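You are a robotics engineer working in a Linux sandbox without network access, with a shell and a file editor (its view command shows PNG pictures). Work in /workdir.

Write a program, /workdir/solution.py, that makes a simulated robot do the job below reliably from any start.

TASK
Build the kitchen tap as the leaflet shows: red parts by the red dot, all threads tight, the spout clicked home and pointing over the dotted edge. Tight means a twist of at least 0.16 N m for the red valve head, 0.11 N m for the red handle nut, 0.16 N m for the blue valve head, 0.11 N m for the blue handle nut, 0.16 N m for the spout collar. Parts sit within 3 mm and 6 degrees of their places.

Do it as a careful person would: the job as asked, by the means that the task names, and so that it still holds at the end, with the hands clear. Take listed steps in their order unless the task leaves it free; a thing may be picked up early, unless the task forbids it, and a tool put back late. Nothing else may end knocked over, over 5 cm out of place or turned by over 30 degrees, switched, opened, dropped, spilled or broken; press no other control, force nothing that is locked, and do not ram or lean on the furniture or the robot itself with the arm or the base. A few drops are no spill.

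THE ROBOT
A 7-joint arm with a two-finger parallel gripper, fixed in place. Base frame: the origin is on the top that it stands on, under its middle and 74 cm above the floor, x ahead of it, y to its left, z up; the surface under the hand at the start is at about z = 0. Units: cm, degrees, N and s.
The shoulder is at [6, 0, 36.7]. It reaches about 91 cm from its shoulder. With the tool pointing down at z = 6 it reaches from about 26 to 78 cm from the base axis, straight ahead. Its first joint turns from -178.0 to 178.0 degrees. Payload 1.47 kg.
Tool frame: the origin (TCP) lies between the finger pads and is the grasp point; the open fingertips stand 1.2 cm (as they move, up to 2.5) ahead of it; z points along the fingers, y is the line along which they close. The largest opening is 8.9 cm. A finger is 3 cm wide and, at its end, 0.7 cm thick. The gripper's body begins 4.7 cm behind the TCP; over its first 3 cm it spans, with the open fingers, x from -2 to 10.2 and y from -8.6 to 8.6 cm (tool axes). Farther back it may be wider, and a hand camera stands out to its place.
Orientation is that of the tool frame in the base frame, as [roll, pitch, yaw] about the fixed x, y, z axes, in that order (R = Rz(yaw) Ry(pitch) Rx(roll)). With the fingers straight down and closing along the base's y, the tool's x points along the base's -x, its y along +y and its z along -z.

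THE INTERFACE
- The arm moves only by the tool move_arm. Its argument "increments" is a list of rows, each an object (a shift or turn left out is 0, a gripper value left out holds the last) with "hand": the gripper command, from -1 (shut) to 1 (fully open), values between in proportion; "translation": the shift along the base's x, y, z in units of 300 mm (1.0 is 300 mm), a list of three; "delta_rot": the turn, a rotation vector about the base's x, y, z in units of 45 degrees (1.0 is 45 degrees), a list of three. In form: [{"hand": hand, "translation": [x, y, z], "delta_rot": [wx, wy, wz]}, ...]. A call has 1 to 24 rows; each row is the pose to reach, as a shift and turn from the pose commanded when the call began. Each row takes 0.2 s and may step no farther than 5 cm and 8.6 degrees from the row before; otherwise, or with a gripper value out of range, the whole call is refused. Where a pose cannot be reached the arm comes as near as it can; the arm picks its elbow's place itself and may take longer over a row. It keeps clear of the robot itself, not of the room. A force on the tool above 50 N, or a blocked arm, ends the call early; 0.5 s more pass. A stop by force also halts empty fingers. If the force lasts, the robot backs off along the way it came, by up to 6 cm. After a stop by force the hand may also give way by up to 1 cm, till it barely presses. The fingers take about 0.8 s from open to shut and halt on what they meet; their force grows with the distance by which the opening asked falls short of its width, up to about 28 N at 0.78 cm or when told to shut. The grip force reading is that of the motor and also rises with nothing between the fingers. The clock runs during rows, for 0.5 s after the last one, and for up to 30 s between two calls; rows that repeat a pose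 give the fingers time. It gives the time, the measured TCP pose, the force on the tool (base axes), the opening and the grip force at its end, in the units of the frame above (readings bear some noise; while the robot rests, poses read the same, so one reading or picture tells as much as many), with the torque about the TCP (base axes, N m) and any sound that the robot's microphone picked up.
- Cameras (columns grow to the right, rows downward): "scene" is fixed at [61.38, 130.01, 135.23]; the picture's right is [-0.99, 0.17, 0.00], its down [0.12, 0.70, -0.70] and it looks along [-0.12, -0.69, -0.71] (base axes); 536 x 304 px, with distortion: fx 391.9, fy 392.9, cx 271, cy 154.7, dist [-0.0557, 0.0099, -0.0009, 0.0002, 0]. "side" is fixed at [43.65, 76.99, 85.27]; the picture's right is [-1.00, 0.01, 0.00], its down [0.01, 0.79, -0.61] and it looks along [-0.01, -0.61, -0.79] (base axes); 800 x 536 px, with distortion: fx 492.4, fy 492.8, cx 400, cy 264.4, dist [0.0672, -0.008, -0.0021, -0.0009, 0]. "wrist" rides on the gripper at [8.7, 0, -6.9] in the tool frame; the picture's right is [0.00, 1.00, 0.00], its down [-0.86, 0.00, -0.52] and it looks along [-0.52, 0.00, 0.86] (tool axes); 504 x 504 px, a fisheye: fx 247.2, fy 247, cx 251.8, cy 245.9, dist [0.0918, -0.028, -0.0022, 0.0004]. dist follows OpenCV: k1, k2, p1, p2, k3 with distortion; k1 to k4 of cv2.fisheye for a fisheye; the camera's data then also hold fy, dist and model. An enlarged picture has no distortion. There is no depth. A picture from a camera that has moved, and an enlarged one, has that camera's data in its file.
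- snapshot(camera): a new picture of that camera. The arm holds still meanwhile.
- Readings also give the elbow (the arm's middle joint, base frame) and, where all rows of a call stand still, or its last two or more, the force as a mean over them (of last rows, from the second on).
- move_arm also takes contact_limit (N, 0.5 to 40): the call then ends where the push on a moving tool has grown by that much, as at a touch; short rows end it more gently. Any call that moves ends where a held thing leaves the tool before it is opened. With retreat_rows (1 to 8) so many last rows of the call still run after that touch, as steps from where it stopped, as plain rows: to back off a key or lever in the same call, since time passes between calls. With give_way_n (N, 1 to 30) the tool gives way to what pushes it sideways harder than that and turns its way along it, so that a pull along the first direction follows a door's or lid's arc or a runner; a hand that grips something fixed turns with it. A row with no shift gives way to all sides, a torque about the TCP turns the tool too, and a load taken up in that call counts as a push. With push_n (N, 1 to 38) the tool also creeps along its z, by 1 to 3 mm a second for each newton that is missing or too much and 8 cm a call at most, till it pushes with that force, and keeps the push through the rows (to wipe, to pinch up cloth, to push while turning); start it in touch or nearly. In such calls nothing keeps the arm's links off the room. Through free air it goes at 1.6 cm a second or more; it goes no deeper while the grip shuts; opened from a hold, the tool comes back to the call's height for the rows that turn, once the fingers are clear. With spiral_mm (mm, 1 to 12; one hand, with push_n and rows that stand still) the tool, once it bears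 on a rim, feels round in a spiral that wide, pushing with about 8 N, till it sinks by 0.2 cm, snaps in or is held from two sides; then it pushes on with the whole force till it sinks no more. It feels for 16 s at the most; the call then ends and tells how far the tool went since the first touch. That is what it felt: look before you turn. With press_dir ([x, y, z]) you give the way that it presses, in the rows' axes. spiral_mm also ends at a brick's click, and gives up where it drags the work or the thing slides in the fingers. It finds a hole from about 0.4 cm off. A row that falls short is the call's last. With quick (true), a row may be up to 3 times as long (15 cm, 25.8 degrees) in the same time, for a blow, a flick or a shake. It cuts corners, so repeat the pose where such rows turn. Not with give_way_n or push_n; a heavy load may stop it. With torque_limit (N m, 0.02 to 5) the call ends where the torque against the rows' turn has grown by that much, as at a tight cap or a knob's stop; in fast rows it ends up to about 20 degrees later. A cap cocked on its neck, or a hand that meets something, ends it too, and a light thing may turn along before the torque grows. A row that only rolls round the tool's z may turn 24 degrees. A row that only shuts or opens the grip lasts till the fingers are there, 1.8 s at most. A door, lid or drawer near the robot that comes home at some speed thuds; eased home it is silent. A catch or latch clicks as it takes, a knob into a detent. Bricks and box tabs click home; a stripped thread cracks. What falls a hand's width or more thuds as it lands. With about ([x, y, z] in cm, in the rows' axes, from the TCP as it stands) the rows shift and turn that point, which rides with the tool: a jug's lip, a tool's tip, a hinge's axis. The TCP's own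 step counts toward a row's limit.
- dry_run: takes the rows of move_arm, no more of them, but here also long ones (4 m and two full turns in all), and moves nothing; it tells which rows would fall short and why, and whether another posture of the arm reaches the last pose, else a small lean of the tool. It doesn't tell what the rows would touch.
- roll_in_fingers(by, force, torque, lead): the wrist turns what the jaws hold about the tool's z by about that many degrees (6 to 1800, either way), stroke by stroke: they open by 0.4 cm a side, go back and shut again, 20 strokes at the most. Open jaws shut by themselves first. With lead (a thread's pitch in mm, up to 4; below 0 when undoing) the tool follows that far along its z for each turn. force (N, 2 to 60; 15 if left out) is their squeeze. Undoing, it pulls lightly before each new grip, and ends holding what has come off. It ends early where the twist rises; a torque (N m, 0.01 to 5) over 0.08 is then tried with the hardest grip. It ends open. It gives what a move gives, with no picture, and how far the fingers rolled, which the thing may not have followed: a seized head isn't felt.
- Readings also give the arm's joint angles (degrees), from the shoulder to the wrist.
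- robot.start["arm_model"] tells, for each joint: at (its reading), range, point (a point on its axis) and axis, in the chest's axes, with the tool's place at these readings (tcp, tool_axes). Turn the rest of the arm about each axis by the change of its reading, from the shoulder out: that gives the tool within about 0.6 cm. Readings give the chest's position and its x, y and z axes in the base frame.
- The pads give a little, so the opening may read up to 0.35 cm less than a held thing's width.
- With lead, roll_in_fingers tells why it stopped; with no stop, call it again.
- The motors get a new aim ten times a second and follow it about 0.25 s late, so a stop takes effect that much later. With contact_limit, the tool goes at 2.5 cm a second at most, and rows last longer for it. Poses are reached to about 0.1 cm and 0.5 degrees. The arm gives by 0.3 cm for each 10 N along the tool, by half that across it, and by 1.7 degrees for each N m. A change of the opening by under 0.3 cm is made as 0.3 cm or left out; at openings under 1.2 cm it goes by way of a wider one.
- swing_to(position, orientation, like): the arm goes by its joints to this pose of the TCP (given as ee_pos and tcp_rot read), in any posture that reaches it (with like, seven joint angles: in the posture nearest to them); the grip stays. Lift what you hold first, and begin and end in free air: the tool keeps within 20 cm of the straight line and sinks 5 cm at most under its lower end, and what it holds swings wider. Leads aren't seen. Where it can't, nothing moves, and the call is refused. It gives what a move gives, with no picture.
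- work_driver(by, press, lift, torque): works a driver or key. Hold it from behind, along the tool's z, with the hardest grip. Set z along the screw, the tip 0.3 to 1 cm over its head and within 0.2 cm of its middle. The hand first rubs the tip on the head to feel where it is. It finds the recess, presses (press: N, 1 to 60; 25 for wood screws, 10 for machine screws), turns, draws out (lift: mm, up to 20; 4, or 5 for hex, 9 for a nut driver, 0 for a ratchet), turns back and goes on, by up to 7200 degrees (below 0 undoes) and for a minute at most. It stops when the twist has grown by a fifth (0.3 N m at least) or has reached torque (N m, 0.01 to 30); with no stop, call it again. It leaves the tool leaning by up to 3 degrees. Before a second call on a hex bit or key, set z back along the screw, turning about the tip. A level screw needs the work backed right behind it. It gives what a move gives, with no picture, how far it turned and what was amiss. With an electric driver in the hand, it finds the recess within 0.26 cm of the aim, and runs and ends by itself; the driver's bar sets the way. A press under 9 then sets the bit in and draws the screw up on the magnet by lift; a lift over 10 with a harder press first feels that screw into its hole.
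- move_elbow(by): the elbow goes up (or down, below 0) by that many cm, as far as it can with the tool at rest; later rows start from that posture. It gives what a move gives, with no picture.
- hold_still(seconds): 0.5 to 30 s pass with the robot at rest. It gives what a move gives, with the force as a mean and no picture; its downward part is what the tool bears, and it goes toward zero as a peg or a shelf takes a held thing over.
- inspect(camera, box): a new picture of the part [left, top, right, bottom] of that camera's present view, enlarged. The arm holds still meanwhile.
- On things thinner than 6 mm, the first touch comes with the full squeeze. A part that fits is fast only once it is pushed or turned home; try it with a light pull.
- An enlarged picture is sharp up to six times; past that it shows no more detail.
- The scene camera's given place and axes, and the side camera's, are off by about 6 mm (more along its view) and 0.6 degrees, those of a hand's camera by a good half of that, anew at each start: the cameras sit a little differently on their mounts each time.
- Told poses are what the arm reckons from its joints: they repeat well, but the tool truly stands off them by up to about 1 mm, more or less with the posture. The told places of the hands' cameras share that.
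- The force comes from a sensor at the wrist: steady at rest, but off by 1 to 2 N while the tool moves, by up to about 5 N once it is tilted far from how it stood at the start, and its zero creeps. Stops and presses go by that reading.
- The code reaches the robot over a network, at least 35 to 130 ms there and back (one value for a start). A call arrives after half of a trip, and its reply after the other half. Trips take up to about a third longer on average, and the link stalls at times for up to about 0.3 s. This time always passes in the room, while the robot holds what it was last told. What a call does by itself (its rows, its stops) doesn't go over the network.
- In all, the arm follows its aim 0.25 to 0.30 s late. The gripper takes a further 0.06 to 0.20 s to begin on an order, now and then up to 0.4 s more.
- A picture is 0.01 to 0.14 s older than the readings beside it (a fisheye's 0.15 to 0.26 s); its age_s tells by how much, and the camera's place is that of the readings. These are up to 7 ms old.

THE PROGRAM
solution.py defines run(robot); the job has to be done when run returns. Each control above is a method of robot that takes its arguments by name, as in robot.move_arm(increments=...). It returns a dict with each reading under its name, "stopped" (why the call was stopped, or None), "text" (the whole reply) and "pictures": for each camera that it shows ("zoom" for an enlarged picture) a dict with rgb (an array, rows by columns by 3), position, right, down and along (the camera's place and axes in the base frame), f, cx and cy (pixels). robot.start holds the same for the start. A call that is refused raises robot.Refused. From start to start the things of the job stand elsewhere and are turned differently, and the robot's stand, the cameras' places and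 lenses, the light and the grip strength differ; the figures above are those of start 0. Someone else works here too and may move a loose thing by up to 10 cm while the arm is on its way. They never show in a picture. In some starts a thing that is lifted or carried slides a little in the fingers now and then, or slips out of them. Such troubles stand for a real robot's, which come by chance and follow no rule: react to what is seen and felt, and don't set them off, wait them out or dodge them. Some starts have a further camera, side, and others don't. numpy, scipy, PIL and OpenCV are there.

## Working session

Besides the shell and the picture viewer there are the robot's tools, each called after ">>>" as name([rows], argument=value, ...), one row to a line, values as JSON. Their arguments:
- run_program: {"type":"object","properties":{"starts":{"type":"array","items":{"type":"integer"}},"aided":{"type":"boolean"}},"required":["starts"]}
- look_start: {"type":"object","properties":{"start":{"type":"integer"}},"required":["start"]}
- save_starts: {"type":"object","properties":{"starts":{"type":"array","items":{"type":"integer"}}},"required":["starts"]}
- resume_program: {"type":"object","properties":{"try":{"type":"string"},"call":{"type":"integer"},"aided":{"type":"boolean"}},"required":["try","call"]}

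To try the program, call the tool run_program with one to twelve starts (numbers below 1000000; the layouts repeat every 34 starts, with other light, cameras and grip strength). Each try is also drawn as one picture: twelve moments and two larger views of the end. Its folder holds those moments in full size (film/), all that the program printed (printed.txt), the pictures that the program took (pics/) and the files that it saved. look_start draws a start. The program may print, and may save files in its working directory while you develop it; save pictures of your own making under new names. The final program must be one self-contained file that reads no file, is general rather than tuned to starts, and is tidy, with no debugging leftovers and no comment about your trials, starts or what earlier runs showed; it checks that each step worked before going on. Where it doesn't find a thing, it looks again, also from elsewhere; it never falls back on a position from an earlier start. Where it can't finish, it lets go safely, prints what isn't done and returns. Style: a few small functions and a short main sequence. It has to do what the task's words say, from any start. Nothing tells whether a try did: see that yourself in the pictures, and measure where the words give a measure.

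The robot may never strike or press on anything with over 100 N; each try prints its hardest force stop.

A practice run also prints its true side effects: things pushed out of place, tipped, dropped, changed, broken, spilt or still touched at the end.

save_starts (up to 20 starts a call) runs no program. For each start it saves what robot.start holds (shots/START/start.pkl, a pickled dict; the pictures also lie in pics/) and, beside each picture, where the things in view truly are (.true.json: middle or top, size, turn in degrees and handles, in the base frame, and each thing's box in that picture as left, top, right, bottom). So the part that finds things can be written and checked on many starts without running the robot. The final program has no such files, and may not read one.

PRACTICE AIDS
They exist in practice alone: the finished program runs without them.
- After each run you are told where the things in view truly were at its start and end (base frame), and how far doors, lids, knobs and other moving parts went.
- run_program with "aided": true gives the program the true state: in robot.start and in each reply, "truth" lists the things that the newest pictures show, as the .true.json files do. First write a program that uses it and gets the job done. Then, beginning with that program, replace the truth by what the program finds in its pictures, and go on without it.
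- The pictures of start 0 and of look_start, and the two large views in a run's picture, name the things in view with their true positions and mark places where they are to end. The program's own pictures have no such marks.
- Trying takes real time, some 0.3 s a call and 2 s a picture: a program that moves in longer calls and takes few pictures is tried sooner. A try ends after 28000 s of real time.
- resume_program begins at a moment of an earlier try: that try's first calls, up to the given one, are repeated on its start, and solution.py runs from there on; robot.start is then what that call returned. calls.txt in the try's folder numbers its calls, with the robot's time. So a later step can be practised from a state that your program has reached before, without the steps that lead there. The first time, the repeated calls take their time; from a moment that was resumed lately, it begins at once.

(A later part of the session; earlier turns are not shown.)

```bash
cd /workdir; cat src/p8*
```

```text
# ---------------------------------------------------------------- handling a part

PECKS = np.vstack([np.zeros(3), *(turn(Z, np.arange(count) * 360 / count)[:, :3, 0] * radius
                                  for radius, count in ((0.07, 6), (0.15, 10), (0.24, 14)))])


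def foot_of(thing):
    return place_of(thing.pose) + axis_of(thing.pose) * SHAPES[thing.name].foot


def held_foot(arm):
    return carry(arm.pose, foot_of(arm.held)[None])[0]


def take(arm, bench, thing, views, plan):
    """Has a last look at the thing, and grips it."""
    shape = SHAPES[thing.name]
    arm.travel(backed(thing.pose @ plan.hold, 5), bench.obstacles())
    last = arm.look(place_of(thing.pose), 4)
    before = thing.pose  #D
    thing.pose, _ = fit(shape, thing.pose, [*views, last, last], (0.15, 0.08, 0.05), (0.3, 0.3, 0.02, 0.2, 0.2, 2))
    say('  last look', place_of(thing.pose), 'moved', place_of(thing.pose - before), agreement(last, shape, thing.pose), 'hold', place_of(plan.hold), 'tool', polar(thing.pose @ plan.hold), plan.onto_tap)  #D
    keep([last], thing, 'last')  #D
    if agreement(last, shape, thing.pose) < 0.1:
        raise Trouble(f"the {thing.name} is no longer where it was")
    grip(arm, thing, plan)
    bench.loose.remove(thing)
    arm.go(shift(axis_of(thing.pose) * 5 if thing.name == "spout" else Z) @ arm.aim, 0.5)


def grip(arm, thing, plan):
    """Feels its way in and shuts. For a thin gasket the fingers go on till they touch what it lies on."""
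    kind, goal = thing.kind, thing.pose @ plan.hold
    deepest = backed(goal, -0.2 * (thing.name == "gasket"))
    if arm.feel_to(deepest):
        arm.trim(deepest)
    elif place_of(inverse(arm.pose) @ goal)[2] > 0.35:
        raise Trouble(f"the fingers met something on their way to the {thing.name}")
    else:
        say('  touched short by', place_of(inverse(arm.pose) @ goal), arm.force)  #D
        arm.go(shift(Z * 0.05) @ arm.aim)
    in_tool = inverse(arm.pose) @ thing.pose
    arm.set_opening(kind.pinch)
    say('  gripped', arm.opening, arm.reply['grasp_force'], 'off', place_of(in_tool - inverse(plan.hold)), 'F', arm.force)  #D
    if not (arm.is_holding() and 0.7 * kind.width - 0.2 < arm.opening < kind.width + 0.4):
        raise Trouble(f"the fingers did not close on the {thing.name}")
    arm.held = Thing(thing.name, shift(-Y * in_tool[1, 3]) @ in_tool)


def look_at_held(arm):
    """Measures how the part sits between the fingers, where it may have slid or swung."""
    held, shape = arm.held, SHAPES[arm.held.name]
    if not arm.is_holding():
        raise Trouble(f"the {held.name} has slipped out")
    view = arm.look(held_foot(arm), 6) if held.name == "spout" else arm.look(place_of(arm.pose @ held.pose), 4)
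    view.pose = inverse(arm.pose) @ view.pose
    if held.name == "spout":
        pose, score = spout_in_hand(view, held.pose)
        say('  spout in hand', foot_of(Thing('spout', pose)) - foot_of(held), score)  #D
        held.pose = pose if score > 0.2 else held.pose
        keep([view], held, 'held')  #D
        return
    pose, score = fit(shape, held.pose, [view], (0.12, 0.08, 0.05), (0.03, 0.02, 0.1, 0.3, 1, 0.3))
    swings = np.array([turned(held.pose, Y * angle) for angle in range(-30, 31, 3)])
    slides = grid(np.arange(-0.6, 0.61, 0.1), [0], np.arange(-1, 1.51, 0.1))
    slid, slid_score = max((fit(shape, guess, [view], (0.12, 0.08, 0.05), (0.5, 0.02, 0.5, 0.5, 5, 0.5))
                            for guess, _ in search(shape, swings, slides, [view])), key=lambda result: result[1])
    say('  in hand', *[(place_of(p - held.pose), turn_between(held.pose, p).round(), round(s, 2)) for p, s in ((pose, score), (slid, slid_score))], 'SLID' * int(slid_score > 1.15 * score + 0.04))  #D
    held.pose, held.score = (slid, slid_score) if slid_score > 1.15 * score + 0.04 else (pose, score)
    keep([view], held, 'held')  #D


def bring(arm, bench, pose):
    """Carries the held part to this pose."""
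    arm.travel(pose @ inverse(arm.held.pose), bench.obstacles())
    look_at_held(arm)
    arm.go(pose @ inverse(arm.held.pose), 1)
    arm.trim(pose @ inverse(arm.held.pose))


def let_go(arm, width):
    arm.set_opening(width + PLAY)
    arm.held = None
    arm.go(backed(arm.aim, 6.5), 1.5)


def set_down(arm, bench, plan):
    name, kind = arm.held.name, arm.held.kind
    bring(arm, bench, shift(Z * 1.5) @ plan.goal)
    arm.feel_to(shift(-Z * 2.5) @ arm.aim)
    pose = arm.pose @ arm.held.pose
    say('  set down', place_of(pose - plan.goal), 'at', local(bench.tap, place_of(pose)), tilt_of(pose))  #D
    let_go(arm, kind.width)
    bench.loose.append(Thing(name, pose if tilt_of(pose) > 60 else aligned(pose, Z)))


def put_aside(arm, bench):
    """Sets down what the hand holds, wherever there is room; the spout goes back into its block."""
    if arm.held.name == "spout":
        insert(arm, bench, bench.holder, SPOUT_IN_BLOCK)
        let_go(arm, SPOUT_IN_BLOCK.width)
        return bench.loose.append(Thing("spout", bench.holder))
    thing = Thing(arm.held.name, arm.pose @ arm.held.pose)
    options = [(inverse(arm.held.pose), 0, 0)]
    plan = first_feasible(arm, thing, plans_to_stand(bench, thing, options))
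    if plan is None:
        raise Lost(f"there is no room to set the {thing.name} down")
    set_down(arm, bench, plan)


# ---------------------------------------------------------------- fitting a part to the tap

def lower(arm, point, target, force=8):
    """Takes a point of the tool down to the target in short steps, giving way to the side where it is pushed.

    Gives the height at which the point arrives, or at which it presses with the force.
    """
    rest = arm.force
    for _ in range(80):
        push, error = arm.force - rest, target - carry(arm.pose, point[None])[0]
        say('     ', error, push) if norm(push) > 2 else 0  #D
        if push[2] > 0.75 * force or error[2] > -0.03 or (arm.held and not arm.is_holding()):
            break
        aside = np.clip(error, -0.1, 0.1) * 0.7 if norm(push[:2]) < 1.2 else push * 0.015
        arm.follow([shift(aside * FLAT + Z * max(error[2], -0.03 * min(force - push[2], 8))) @ arm.aim])
    return target[2] - error[2]


def insert(arm, bench, goal, kind):
    """Lowers the held part onto its socket, feeling round for the way where it is stopped. Gives its height."""
    seat = foot_of(Thing(arm.held.name, goal))
    bring(arm, bench, shift(Z * (kind.entry + 1.2 - kind.seat)) @ goal)
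    for peck in PECKS:
        arm.go(shift((seat + peck - held_foot(arm)) * FLAT) @ arm.aim)
        height = lower(arm, foot_of(arm.held), seat + peck - Z * 0.05)
        say('  peck', peck[:2], 'height', height, 'off', (held_foot(arm) - seat)[:2], 'F', arm.force)  #D
        if height < kind.caught or not arm.is_holding():
            return height
        arm.go(shift(Z * 0.6) @ arm.aim)
    arm.go(shift(Z * (kind.entry + 1.2 - height)) @ arm.aim, 0.5)
    raise Trouble(f"the {arm.held.name} does not go on")


def over_socket(arm, socket, height):
    """The tool pointing down over the socket, turned as it is now."""
    pose = aligned(arm.aim, -Z)
    pose[:3, 3] = place_of(socket) + Z * height
    return pose


def feel_height(arm, socket, name, at_most):
    """The height of the part on the socket, by a touch on its top; a part that sits high is pressed down."""
    kind = KINDS[name]
    opening, top = kind.probe
    reach = top + fingertip(opening)
    start = over_socket(arm, socket, at_most + reach + 0.8)
    arm.go(shift(Z * max(0, start[2, 3] - arm.aim[2, 3])) @ arm.aim)
    arm.go(over_socket(arm, socket, max(start[2, 3], arm.aim[2, 3])))
    arm.set_opening(opening)
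    arm.go(start)
    arm.trim(start)
    arm.feel_to(over_socket(arm, socket, kind.seat + reach - 0.8))
    height = arm.pose[2, 3] - reach
    say('  felt', name, height, 'off', (place_of(arm.pose) - place_of(socket))[:2], 'open', arm.opening)  #D
    if height > kind.seat + 0.15 and not kind.twist:
        height = lower(arm, np.zeros(3), place_of(socket) + Z * (kind.seat + reach - 0.1), 12) - reach
        say('  pressed', height)  #D
    arm.go(shift(Z * (at_most + 1.5 - height)) @ arm.aim)
    return height


def screw_down(arm, socket, name):
    """Turns a part that rests on its thread till it is tight; tells whether it became so."""
    kind = KINDS[name]
    arm.set_opening(kind.width + 0.8)
    arm.held = None
    centred = over_socket(arm, socket, arm.pose[2, 3])
    arm.go(centred)
    arm.trim(centred)
    for _ in range(3):
        arm.note(arm.robot.roll_in_fingers(by=1080, torque=kind.twist, lead=kind.lead))
        arm.aim, arm.asked = arm.pose, arm.opening
        say('  rolled', arm.pose[2, 3] - centred[2, 3], arm.opening, arm.force, arm.reply['joint angles'][2::4], extra(arm.reply))  #D
        if arm.reply["stopped"]:
            break
    tight = "rose to the torque" in (arm.reply["stopped"] or "")
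    let_go(arm, kind.width)
    arm.unwind()
    return tight


def push_spout_home(arm):
    """Pushes the spout till it clicks; tells whether it then withstands a light pull."""
    for _ in range(30):
        arm.follow([shift(-Z * 0.2) @ arm.aim])
        say('  push', held_foot(arm), arm.force, extra(arm.reply)) if arm.force[2] > 12 else 0  #D
        if "heard" in arm.reply["text"] or arm.force[2] > 36:
            break
    pressed = arm.pose[2, 3]
    while arm.force[2] > -5 and arm.pose[2, 3] < pressed + 0.4 and arm.aim[2, 3] < pressed + 1:
        arm.follow([shift(Z * 0.15 + arm.force * FLAT * 0.01) @ arm.aim])
    say('  pulled', arm.pose[2, 3] - pressed, arm.force)  #D
    return arm.pose[2, 3] < pressed + 0.4


def fit_held(arm, bench, plan, side):
    """Fits the held part to its socket, and takes it anew as long as it is felt to sit too high."""
    name, socket = arm.held.name, bench.socket(side)
    kind = KINDS[name]
    for _ in range(3):
        height = insert(arm, bench, plan.goal, kind)
        if name == "spout":
            if push_spout_home(arm):
                let_go(arm, kind.width)
                return True
            print("The spout is not home yet")
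            arm.go(shift(Z * (kind.entry + 1.2 - held_foot(arm)[2])) @ arm.aim, 0.5)
            continue
        if kind.twist and arm.is_holding():
            firm = screw_down(arm, socket, name)
        else:
            firm = not kind.twist
            let_go(arm, kind.width)
        height = feel_height(arm, socket, name, height)
        if height < kind.seat - 0.22:
            return False
        if height < kind.seat + 0.3 and firm:
            return True
        print(f"The {name} is not home yet")
        thing = Thing(name, shift(Z * (height - kind.seat)) @ plan.goal)
        arm.set_opening(kind.width + PLAY)
        arm.go(backed(thing.pose @ plan.hold, 6.5))
        grip(arm, thing, plan)
        arm.go(shift(Z * max(kind.entry + 1.2 - height, 0)) @ arm.aim, 0.5, contact_limit=10)
    raise Trouble(f"the {name} does not go home")


def free_hand(arm, bench):
    """Empties the hand and takes it clear, after a step that failed."""
    if arm.held and arm.is_holding():
        return put_aside(arm, bench)
    slipped, arm.held = arm.held, None
    arm.set_opening(min(arm.opening + PLAY, WIDEST))
    if arm.pose[2, 3] < 20:
        arm.go(backed(arm.aim, 5), 1.5)
    if slipped:
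        survey(arm, bench)


def fit_part(arm, bench, name, side):
    """Finds a part, stands it up if need be, and fits it."""
    troubled = False
    for _ in range(12):
        try:
            if troubled:
                free_hand(arm, bench)
            troubled = False
            thing, views = find(arm, bench, name)
            plan = plan_for(arm, bench, thing, side)
            import dev  #D
            if plan.onto_tap and dev.dry(len(bench.fitted)): return bench.fitted.append(Thing(name, shift(-Z * 50)))  #D
            take(arm, bench, thing, views, plan)
            if not plan.onto_tap:
                set_down(arm, bench, plan)
            elif fit_held(arm, bench, plan, side):
                return bench.fitted.append(Thing(name, bench.seat(name, side)))
            else:
                print(f"The {name} has come off the tap")
                survey(arm, bench)
        except Lost:
            raise
        except (Trouble, arm.robot.Refused) as trouble:
            print("Trying again:", trouble)
            say('TROUBLE', trouble, arm.reply['joint angles'])  #D
            troubled = True
    raise Lost(f"the {name} could not be fitted")


def aim_spout(arm, bench):
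    """Looks where the fitted spout points, and swivels it by its bow till that is over the dotted edge."""
    spout, seat = bench.fitted[-1], bench.seat("spout", MIDDLE)
    for _ in range(4):
        views = close_views(arm, bench, spout)
        seen = spout_at(seat, 0.3, views)
        error = wrap(heading(seen.pose[:3, 0]) - heading(seat[:3, 0]))
        say('  spout points', error, place_of(seen.pose - seat), tilt_of(seen.pose), seen.score)  #D
        keep(views, seen)  #D
        if seen.score < 0.2:
            continue
        if abs(error) < 2.5:
            return
        spout.pose = seat @ turn(Z, error)
        holds = shift([5, 0, 6.7]) @ turn(Z, [0, 180]) @ DOWN
        hold = holds[effort(seat @ holds).argmin()]
        arm.set_opening(spout.kind.width + 2)
        arm.travel(backed(spout.pose @ hold, 5), bench.obstacles())
        if arm.feel_to(spout.pose @ hold):
            arm.set_opening(spout.kind.width + 0.1)
            arm.follow(seat @ turn(Z, np.linspace(error, 0, int(abs(error) / 2) + 2)) @ hold, contact_limit=15)
        let_go(arm, spout.kind.width)
    raise Lost("the spout is not seen to point over the dotted edge")


# ---------------------------------------------------------------- the job

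def withdraw(arm, bench):
    """Leaves the hand empty and high above the table."""
    try:
        if arm.held and arm.is_holding():
            put_aside(arm, bench)
    except (Trouble, arm.robot.Refused):
        arm.feel_to(shift(-Z * arm.pose[2, 3]) @ arm.aim)
    try:
        if arm.pose[2, 3] < 22:
            let_go(arm, arm.opening)
        go_high(arm, 35, polar(arm.aim)[1])
    except (Trouble, arm.robot.Refused) as trouble:
        print("The hand is not quite clear:", trouble)


def run(robot):
    import dev; dev.add_picture(robot)  #D
    arm, bench = Arm(robot), None
    bench = dev.resume(arm, globals())  #D
    try:
        if bench: return dev.go_on(arm, bench, globals())  #D
        bench = Bench(find_tap(arm))
        survey(arm, bench)
        return dev.go_on(arm, bench, globals())  #D
        for name, side in LEAFLET:
            fit_part(arm, bench, name, side)
        aim_spout(arm, bench)
        print("The tap is built.")
    except (Trouble, robot.Refused) as trouble:
        left = [f"{name} {SIDES[side]}" for name, side in LEAFLET[len(bench.fitted) if bench else 0:]]
        print(f"Cannot finish: {trouble}. Not done: {', '.join(left) or 'pointing the spout'}.")
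    withdraw(arm, bench)
```

```bash
cd /workdir; cat dev.py dbg.py dv.py ed.py build.sh lg.sh; cat s11.py; ls runs | tail -15; df -h . | tail -1; free -m; nproc
```

```text
"resuming a development run from a saved state"
import os,glob,pickle,re,numpy as np
def add_picture(robot):
    if robot.start['clock']>0.5:
        pics=robot.snapshot(camera='wrist')['pictures']; r=dict(robot.start); r['pictures']=pics; robot.start=r
def resume(arm,G):
    clock=arm.robot.start['clock']
    if clock<0.5: return None
    start=re.search(r'start(\d+)',os.getcwd()).group(1)
    files=sorted(glob.glob(f'/workdir/runs/*_start{start}/st/{clock:07.1f}.pkl'))
    d=pickle.load(open(files[-1],'rb'))
    arm.mount,arm.aim,arm.asked=d['mount'],d['aim'],d['asked']
    b=G['Bench'](d['bench']['tap']); b.__dict__.update(d['bench'])
    for k in('loose','fitted','doubtful'): setattr(b,k,[G['Thing'](**t) for t in d['bench'].get(k,[])])
    return b
def skip(k):
    import json
    start=re.search(r'start(\d+)',os.getcwd()).group(1)
    return k in json.load(open('/workdir/skip.json')).get(start,[])
def dry(k):
    import json
    start=re.search(r'start(\d+)',os.getcwd()).group(1)
    return k in json.load(open('/workdir/skip.json')).get('dry'+start,[])
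def go_on(arm,bench,G):
    from dbg import state
    try:
        for name, side in G['LEAFLET'][len(bench.fitted):]:
            state(arm, bench, f'{name} {side}')
            if skip(len(bench.fitted)): bench.fitted.append(G['Thing'](name, G['shift'](-G['Z'] * 50))); continue
            G['fit_part'](arm, bench, name, side)
        state(arm, bench, 'aim')
        if bench.fitted[-1].pose[2,3]>0: G['aim_spout'](arm,bench)
        state(arm, bench, 'end')
    except RuntimeError as e: return print(e)
    print('BUILT'); G['withdraw'](arm,bench)
"development logging; lines that use it are stripped from the final program"
import re,os,sys,time,pickle,numpy as np,cv2
np.set_printoptions(precision=2,suppress=True,linewidth=250,legacy='1.25')
LIVE='/runs/' in os.getcwd(); T0=time.time(); clock=[0]; count=[0]
LIMIT=[float(v) for v in open('/workdir/limit.txt').read().split()]; troubles=[0]
def say(*x):
    x=[round(float(v),2) if isinstance(v,(float,np.floating)) else v for v in x]
    if LIVE:
        with open('log.txt','a') as f: print(*x,file=f)
        if x[0]=='TROUBLE': troubles[0]+=1
        if time.time()-T0>LIMIT[0] or troubles[0]>=LIMIT[1]: raise RuntimeError('dev limit')
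    elif os.environ.get('SAY'): print(*x)
def extra(r): return ' '.join(l for l in r['text'].split('\n') if not re.match(r'(clock|ee_pos|tcp_rot|force|torque|opening|grasp_force|joint|elbow|chest|mean|stopped in)',l))[:200]
def draw(view,shape,pose,size=300):
    im=(255*(view.rgb[...,::-1]/255.)**.8).astype(np.uint8); k=size/im.shape[1]; im=cv2.resize(im,(size,size),interpolation=cv2.INTER_AREA)
    p=shape.outline((view.eye-pose[:3,3])@pose[:3,:3])[0]
    for u in (view.project(p[::3]@pose[:3,:3].T+pose[:3,3])+.5)*k-.5:
        if abs(u).max()<3000: cv2.circle(im,(int(u[0]*16),int(u[1]*16)),9,(0,255,0),-1,cv2.LINE_AA,4)
    return im
def keep(views,thing,tag=''):
    if not LIVE: return
    SH=sys._getframe(1).f_globals['SHAPES']; os.makedirs('k',exist_ok=True)
    for v in views:
        im=draw(v,SH[thing.name],thing.pose); cv2.putText(im,f'{count[0]} {tag} {thing.name} {thing.score:.2f}',(2,12),0,.45,(0,0,255)); cv2.imwrite(f'k/{count[0]:03d}.jpg',im)
        pickle.dump(dict(name=thing.name,pose=thing.pose,tag=tag,v=dict(pose=v.pose,f=v.f,centre=v.centre,pixel=v.pixel,jpg=cv2.imencode('.png',v.rgb)[1],clear=np.packbits(v.clear))),open(f'k/{count[0]:03d}.pkl','wb')); count[0]+=1
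    say('   [k',count[0]-1,']')
def keep_views(views,bench):
    if LIVE: pickle.dump((bench.tap,[dict(pose=v.pose,f=v.f,centre=v.centre,pixel=v.pixel,jpg=cv2.imencode('.png',v.rgb)[1],clear=np.packbits(v.clear)) for v in views]),open(f'survey{bench.surveys}.pkl','wb'))
def state(arm,bench,tag):
    "what a resumed run needs"
    say('==',tag,'clock',arm.reply['clock'],'real',int(time.time()-T0))
    if LIVE:
        os.makedirs('st',exist_ok=True); d=dict(bench.__dict__); d.pop('guesses',0)
        for k in('loose','fitted','doubtful'): d[k]=[t.__dict__ for t in d[k]]
        pickle.dump(dict(bench=d,mount=arm.mount,aim=arm.aim,asked=arm.asked,clock=arm.reply['clock']),open(f"st/{arm.reply['clock']:07.1f}.pkl",'wb'))
"dev helpers"
import sys,glob,re,pickle,time; sys.path.insert(0,'/workdir')
from tap import *
from mont import mont
from truth import truth
np.set_printoptions(precision=2,suppress=True,linewidth=190)
KIND={'chrome rosette':'rosette','fibre gasket':'gasket','valve plunger':'plunger','chrome shroud':'shroud','cross handle':'handle','red valve head':'red head','blue valve head':'blue head','red handle nut':'red nut','blue handle nut':'blue nut','spout collar':'collar'}
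def dataset(s): return pickle.load(open(glob.glob(f'/workdir/runs/00[68]_start{s}/views.pkl')[0],'rb'))
STARTS=[0,1,2,4,5,7,10,11,13,14,16,18,23,25,27,31]
def mk(v,mount=np.eye(4),z=1.0):
    A=np.array([v['right'],v['down'],v['along']]).T; d=A@[(252-v['cx'])/v['f'],(252-v['cy'])/v['f'],1]
    hand=()
    if 'R' in v:
        P=shift(v['p']); P[:3,:3]=v['R']; b=hand_balls(8.9); b=b[b[:,2]>-7]; hand=np.column_stack([carry(P,b[:,:3]),b[:,3]])
    return View(v,(z-v['position'][2])/d[2],mount,hand)
def overlay(view,items,crop=None,size=400,gamma=.7):
    im=(255*(view.rgb[...,::-1]/255.)**gamma).astype(np.uint8); o=np.zeros(2); k=size/im.shape[1]
    if crop is not None:
        c=view.project(np.array(crop[0],float)); h=crop[1]/local(view.pose,np.array(crop[0],float))[2]*view.f; k=size/(2*h); o=c-h
    im=cv2.warpAffine(im,np.array([[k,0,-o[0]*k],[0,k,-o[1]*k]]),(size,size),flags=cv2.INTER_CUBIC)
    for sh,pose in items:
        sh=SHAPES[sh] if isinstance(sh,str) else sh
        p,_,w=sh.outline(local(pose,view.eye))
        for u in (view.project(carry(pose,p[::2]))-o)*k:
            if abs(u).max()<3000: cv2.circle(im,(int(u[0]*16),int(u[1]*16)),10,(0,255,0),-1,cv2.LINE_AA,4)
    return im
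def tpose(t): return shift(t['centre'])@turn(Z,t['yaw'])@turn(Y,t['tilt'])
def mount(s):
    x=np.load(f'/workdir/cal{s}.npy'); return shift(x[:3])@turn(np.degrees(x[3:6]))
def parfit(make,x0,views,spans,free=None):
    "make(x)->(shape,pose); fits x by edges"
    x=np.array(x0,float); logs=[v.logs() for v in views]
    from scipy.spatial import cKDTree
    for span in spans:
        sh,pose=make(x); J=[];r=[];W=[]
        alt=[make(x+0.02*np.eye(len(x))[k]) for k in range(len(x))]
        for v,L in zip(views,logs):
            p,a,w,o,c=edges_in(v,sh,pose,span)
            if len(p)==0: continue
            cols=[]
            for s2,p2 in alt:
                q=carry(p2,s2.outline(local(p2,v.eye))[0]); d,i=cKDTree(q).query(p)
                cols.append(np.clip(((q[i]-p)*a).sum(1)/0.02,-2,2)*(d<.15))
            J.append(np.array(cols).T); r.append(o); W.append(w*c)
        J=np.vstack(J);r=np.hstack(r);W=np.hstack(W); st=np.zeros(len(x))
        for _ in range(5):
            T=J.T*W/(1+((r-J@st)/(span/3))**2); st=np.linalg.solve(T@J+.02*np.eye(len(x)),T@r)
        x+=st
    return x
def loadpic(f,M=np.eye(4),z=3):
    import json
    j=json.load(open(f[:-4]+'.json')); j['rgb']=cv2.imread(f)[...,::-1].copy(); j['position']=np.array(j['position']); return mk(j,M,z)
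def devarm(robot,M):
    if 'wrist' not in (robot.start.get('pictures') or {}):
        r=robot.hold_still(seconds=.5); r['pictures']=robot.snapshot(camera='wrist')['pictures']; robot.start=r
    a=Arm(robot); a.mount=M; return a
_log=None
def say(*x):
    global _log
    if _log is None: _log=open('log.txt','w')
    print(*x,file=_log,flush=True)
def extra(r): return ' '.join(l for l in r['text'].split('\n') if not re.match(r'(clock|ee_pos|tcp_rot|force|torque|opening|grasp_force|joint|elbow|chest|mean|stopped in)',l))[:300]
def shapefit(make,x0,groups,spans):
    "groups: [(pose,views)], all poses fitted along with the shape's figures"
    from scipy.spatial import cKDTree
    x=np.array(x0,float); poses=[g[0] for g in groups]; n=len(x)
    for span in spans:
        sh=make(x); alt=[make(x+0.01*np.eye(n)[k]) for k in range(n)]; J=[];r=[];W=[]
        for gi,(_,views) in enumerate(groups):
            pose=poses[gi]
            for v in views:
                p,a,w,o,c=edges_in(v,sh,pose,span)
                if len(p)==0: continue
                B=np.zeros((len(p),n+6*len(groups)))
                for k,s2 in enumerate(alt):
                    q=carry(pose,s2.outline(local(pose,v.eye))[0]); d,i=cKDTree(q).query(p); B[:,k]=np.clip(((q[i]-p)*a).sum(1)/0.01,-2,2)*(d<.04)
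                B[:,n+6*gi:n+6*gi+6]=np.hstack([a,np.radians(np.cross(p-place_of(pose),a))*10])
                J.append(B); r.append(o); W.append(w*c)
        J=np.vstack(J);r=np.hstack(r);W=np.hstack(W); st=np.zeros(J.shape[1])
        for _ in range(5):
            T=J.T*W/(1+((r-J@st)/(span/3))**2); st=np.linalg.solve(T@J+.02*np.eye(len(st)),T@r)
        x+=st[:n]; poses=[shift(st[n+6*g:n+6*g+3])@turned(P,10*st[n+6*g+3:n+6*g+6]) for g,P in enumerate(poses)]
    return x,poses
def profile_view(v,P,h,rmax=2,k=130,gamma=.55,shape=None):
    ax=axis_of(P); e=unit(np.cross(ax,v.eye-place_of(P))); foot=place_of(P)-ax*h/2
    hs=np.arange(-.5,h+.5,1/k); rs=np.arange(-rmax,rmax,1/k)
    im=cv2.remap(v.rgb,np.float32(v.project(foot+hs[None,:,None]*ax+rs[:,None,None]*e)),None,1); im=(255*(im[...,::-1]/255.)**gamma).astype(np.uint8).copy()
    for a in np.arange(0,h+.5,.5): cv2.putText(im,f'{a:g}',(int((a+.5)*k)-5,24),0,.4,(0,255,255)); cv2.line(im,(int((a+.5)*k),0),(int((a+.5)*k),10),(0,255,255))
    if shape is not None:
        for s in(-1,1): cv2.polylines(im,[np.int32([((p[1]+h/2+.5)*k,(s*p[0]+rmax)*k) for p in shape.profile])],False,(0,255,0))
    return im
def unpack(d):
    v=View.__new__(View); v.pose,v.f,v.centre,v.pixel=d['pose'],d['f'],d['centre'],d['pixel']; v.rgb=cv2.imdecode(d['jpg'],1)
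    v.clear=np.unpackbits(d['clear'])[:v.rgb.shape[0]*v.rgb.shape[1]].reshape(v.rgb.shape[:2]); v.told=v.pose; return v
def survey_of(run,n=1):
    T,V=pickle.load(open(f'/workdir/runs/{run}/survey{n}.pkl','rb')); return T,[unpack(d) for d in V]
def kept(run,n):
    d=pickle.load(open(f'/workdir/runs/{run}/k/{n:03d}.pkl','rb')); return Thing(d['name'],d['pose']),unpack(d['v'])
def bench_of(run,k=-1):
    d=pickle.load(open(sorted(glob.glob(f'/workdir/runs/{run}/st/*.pkl'))[k],'rb'))['bench']
    b=Bench(d['tap']); b.__dict__.update(d)
    for n in('loose','fitted','doubtful'): setattr(b,n,[Thing(**t) for t in d.get(n,[])])
    return b
def edit(f,*pairs):
    import glob
    p=glob.glob('/workdir/src/'+f+'*')[0]; s=open(p).read()
    for a,b in pairs:
        assert a in s,(f,a)
        s=s.replace(a,b)
    open(p,'w').write(s)
def between(f,a,b,new):
    import glob
    p=glob.glob('/workdir/src/'+f+'*')[0]; s=open(p).read(); i=s.index(a); j=s.index(b,i) if b else len(s)
    open(p,'w').write(s[:i]+new+s[j:])
#!/bin/sh
# build.sh: development build; build.sh final: without the debug lines
cd /workdir && cat src/p*.py > tap.py
if [ "$1" = final ]; then grep -v '#D$' tap.py > solution.py; else cp tap.py solution.py; fi
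#!/bin/sh
# compact view of a log
grep -v "^      \|\[k \|^places" runs/$1/log.txt | sed -e 's/array(//g; s/\])/]/g; s/  */ /g; s/\[ /[/g; s/ \]/]/g; s/ ,/,/g; s/\b0\.\([0-9]\)/.\1/g; s/-0\.\([],  ]\)/0\1/g' -e "s/'//g" | cut -c1-${2:-200}
from s1 import *
import tap
class FakeArm:
    def can_follow(s,*a): return True
    def set_opening(s,*a): pass
for s in map(int,sys.argv[1:]):
    T,V=tiles(s); b=Bench(T); tr=truth(s)
    ob=pickle.load(open(f'bench{s}.pkl','rb'))
    if not ob.boards: continue
    b.boards,b.floors,b.fixtures=ob.boards,ob.floors[:3],ob.fixtures; b.loose=[Thing(t.name,t.pose) for t in ob.loose]; b.rails=b.find_rails()
    for name,side in LEAFLET:
        c=[t for t in b.loose if t.name==name]
        if not c: b.fitted.append(Thing(name,b.seat(name,side))); continue
        t=c[0]
        if tilt_of(t.pose)<(35 if 'nut' in name else 12):
            t.pose=aligned(t.pose,Z); fl=b.floor_heights(place_of(t.pose)[None])[0]
            if name!='spout': t.pose[2,3]=fl+rise_of(name,0)
        msg=''; t0=time.time()
        for k in range(3):
            try: p=plan_for(FakeArm(),b,t,side)
            except Trouble as e: msg+=' NOPLAN'; break
            g=t.pose@p.hold; lean=angle_between(axis_of(p.hold),-Z)
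            if lean>1 or not p.onto_tap: msg+=f' [h{place_of(p.hold)[:2].round(1)} {"tap" if p.onto_tap else "stand"} tilt {tilt_of(t.pose):.0f} lean {lean:.0f} pick {polar(g)[[0,3,4,5]].round()} put {polar(p.goal@p.hold)[[0,3,4,5]].round()} rest {tilt_of(p.goal):.0f} at {local(T,place_of(p.goal)).round()}]'
            if p.onto_tap: break
            t.pose=aligned(p.goal,Z) if tilt_of(p.goal)<50 else p.goal
            t.pose[2,3]=b.floor_heights(place_of(t.pose)[None])[0]+rise_of(name,tilt_of(t.pose))
        if msg or time.time()-t0>3: print(s,name,msg,round(time.time()-t0,1))
        b.loose.remove(t); b.fitted.append(Thing(name,b.seat(name,side)))
016_start4
016_start7
017_start11
017_start16
017_start20
018_start34
018_start36
018_start38
018_start39
018_start41
018_start45
018_start46
018_start47
018_start59
018_start61
/dev/vda        252G  5.3G   76G   7% /
               total        used        free      shared  buff/cache   available
Mem:            3984         366        3310          13         549        3618
Swap:              0           0           0
2
```

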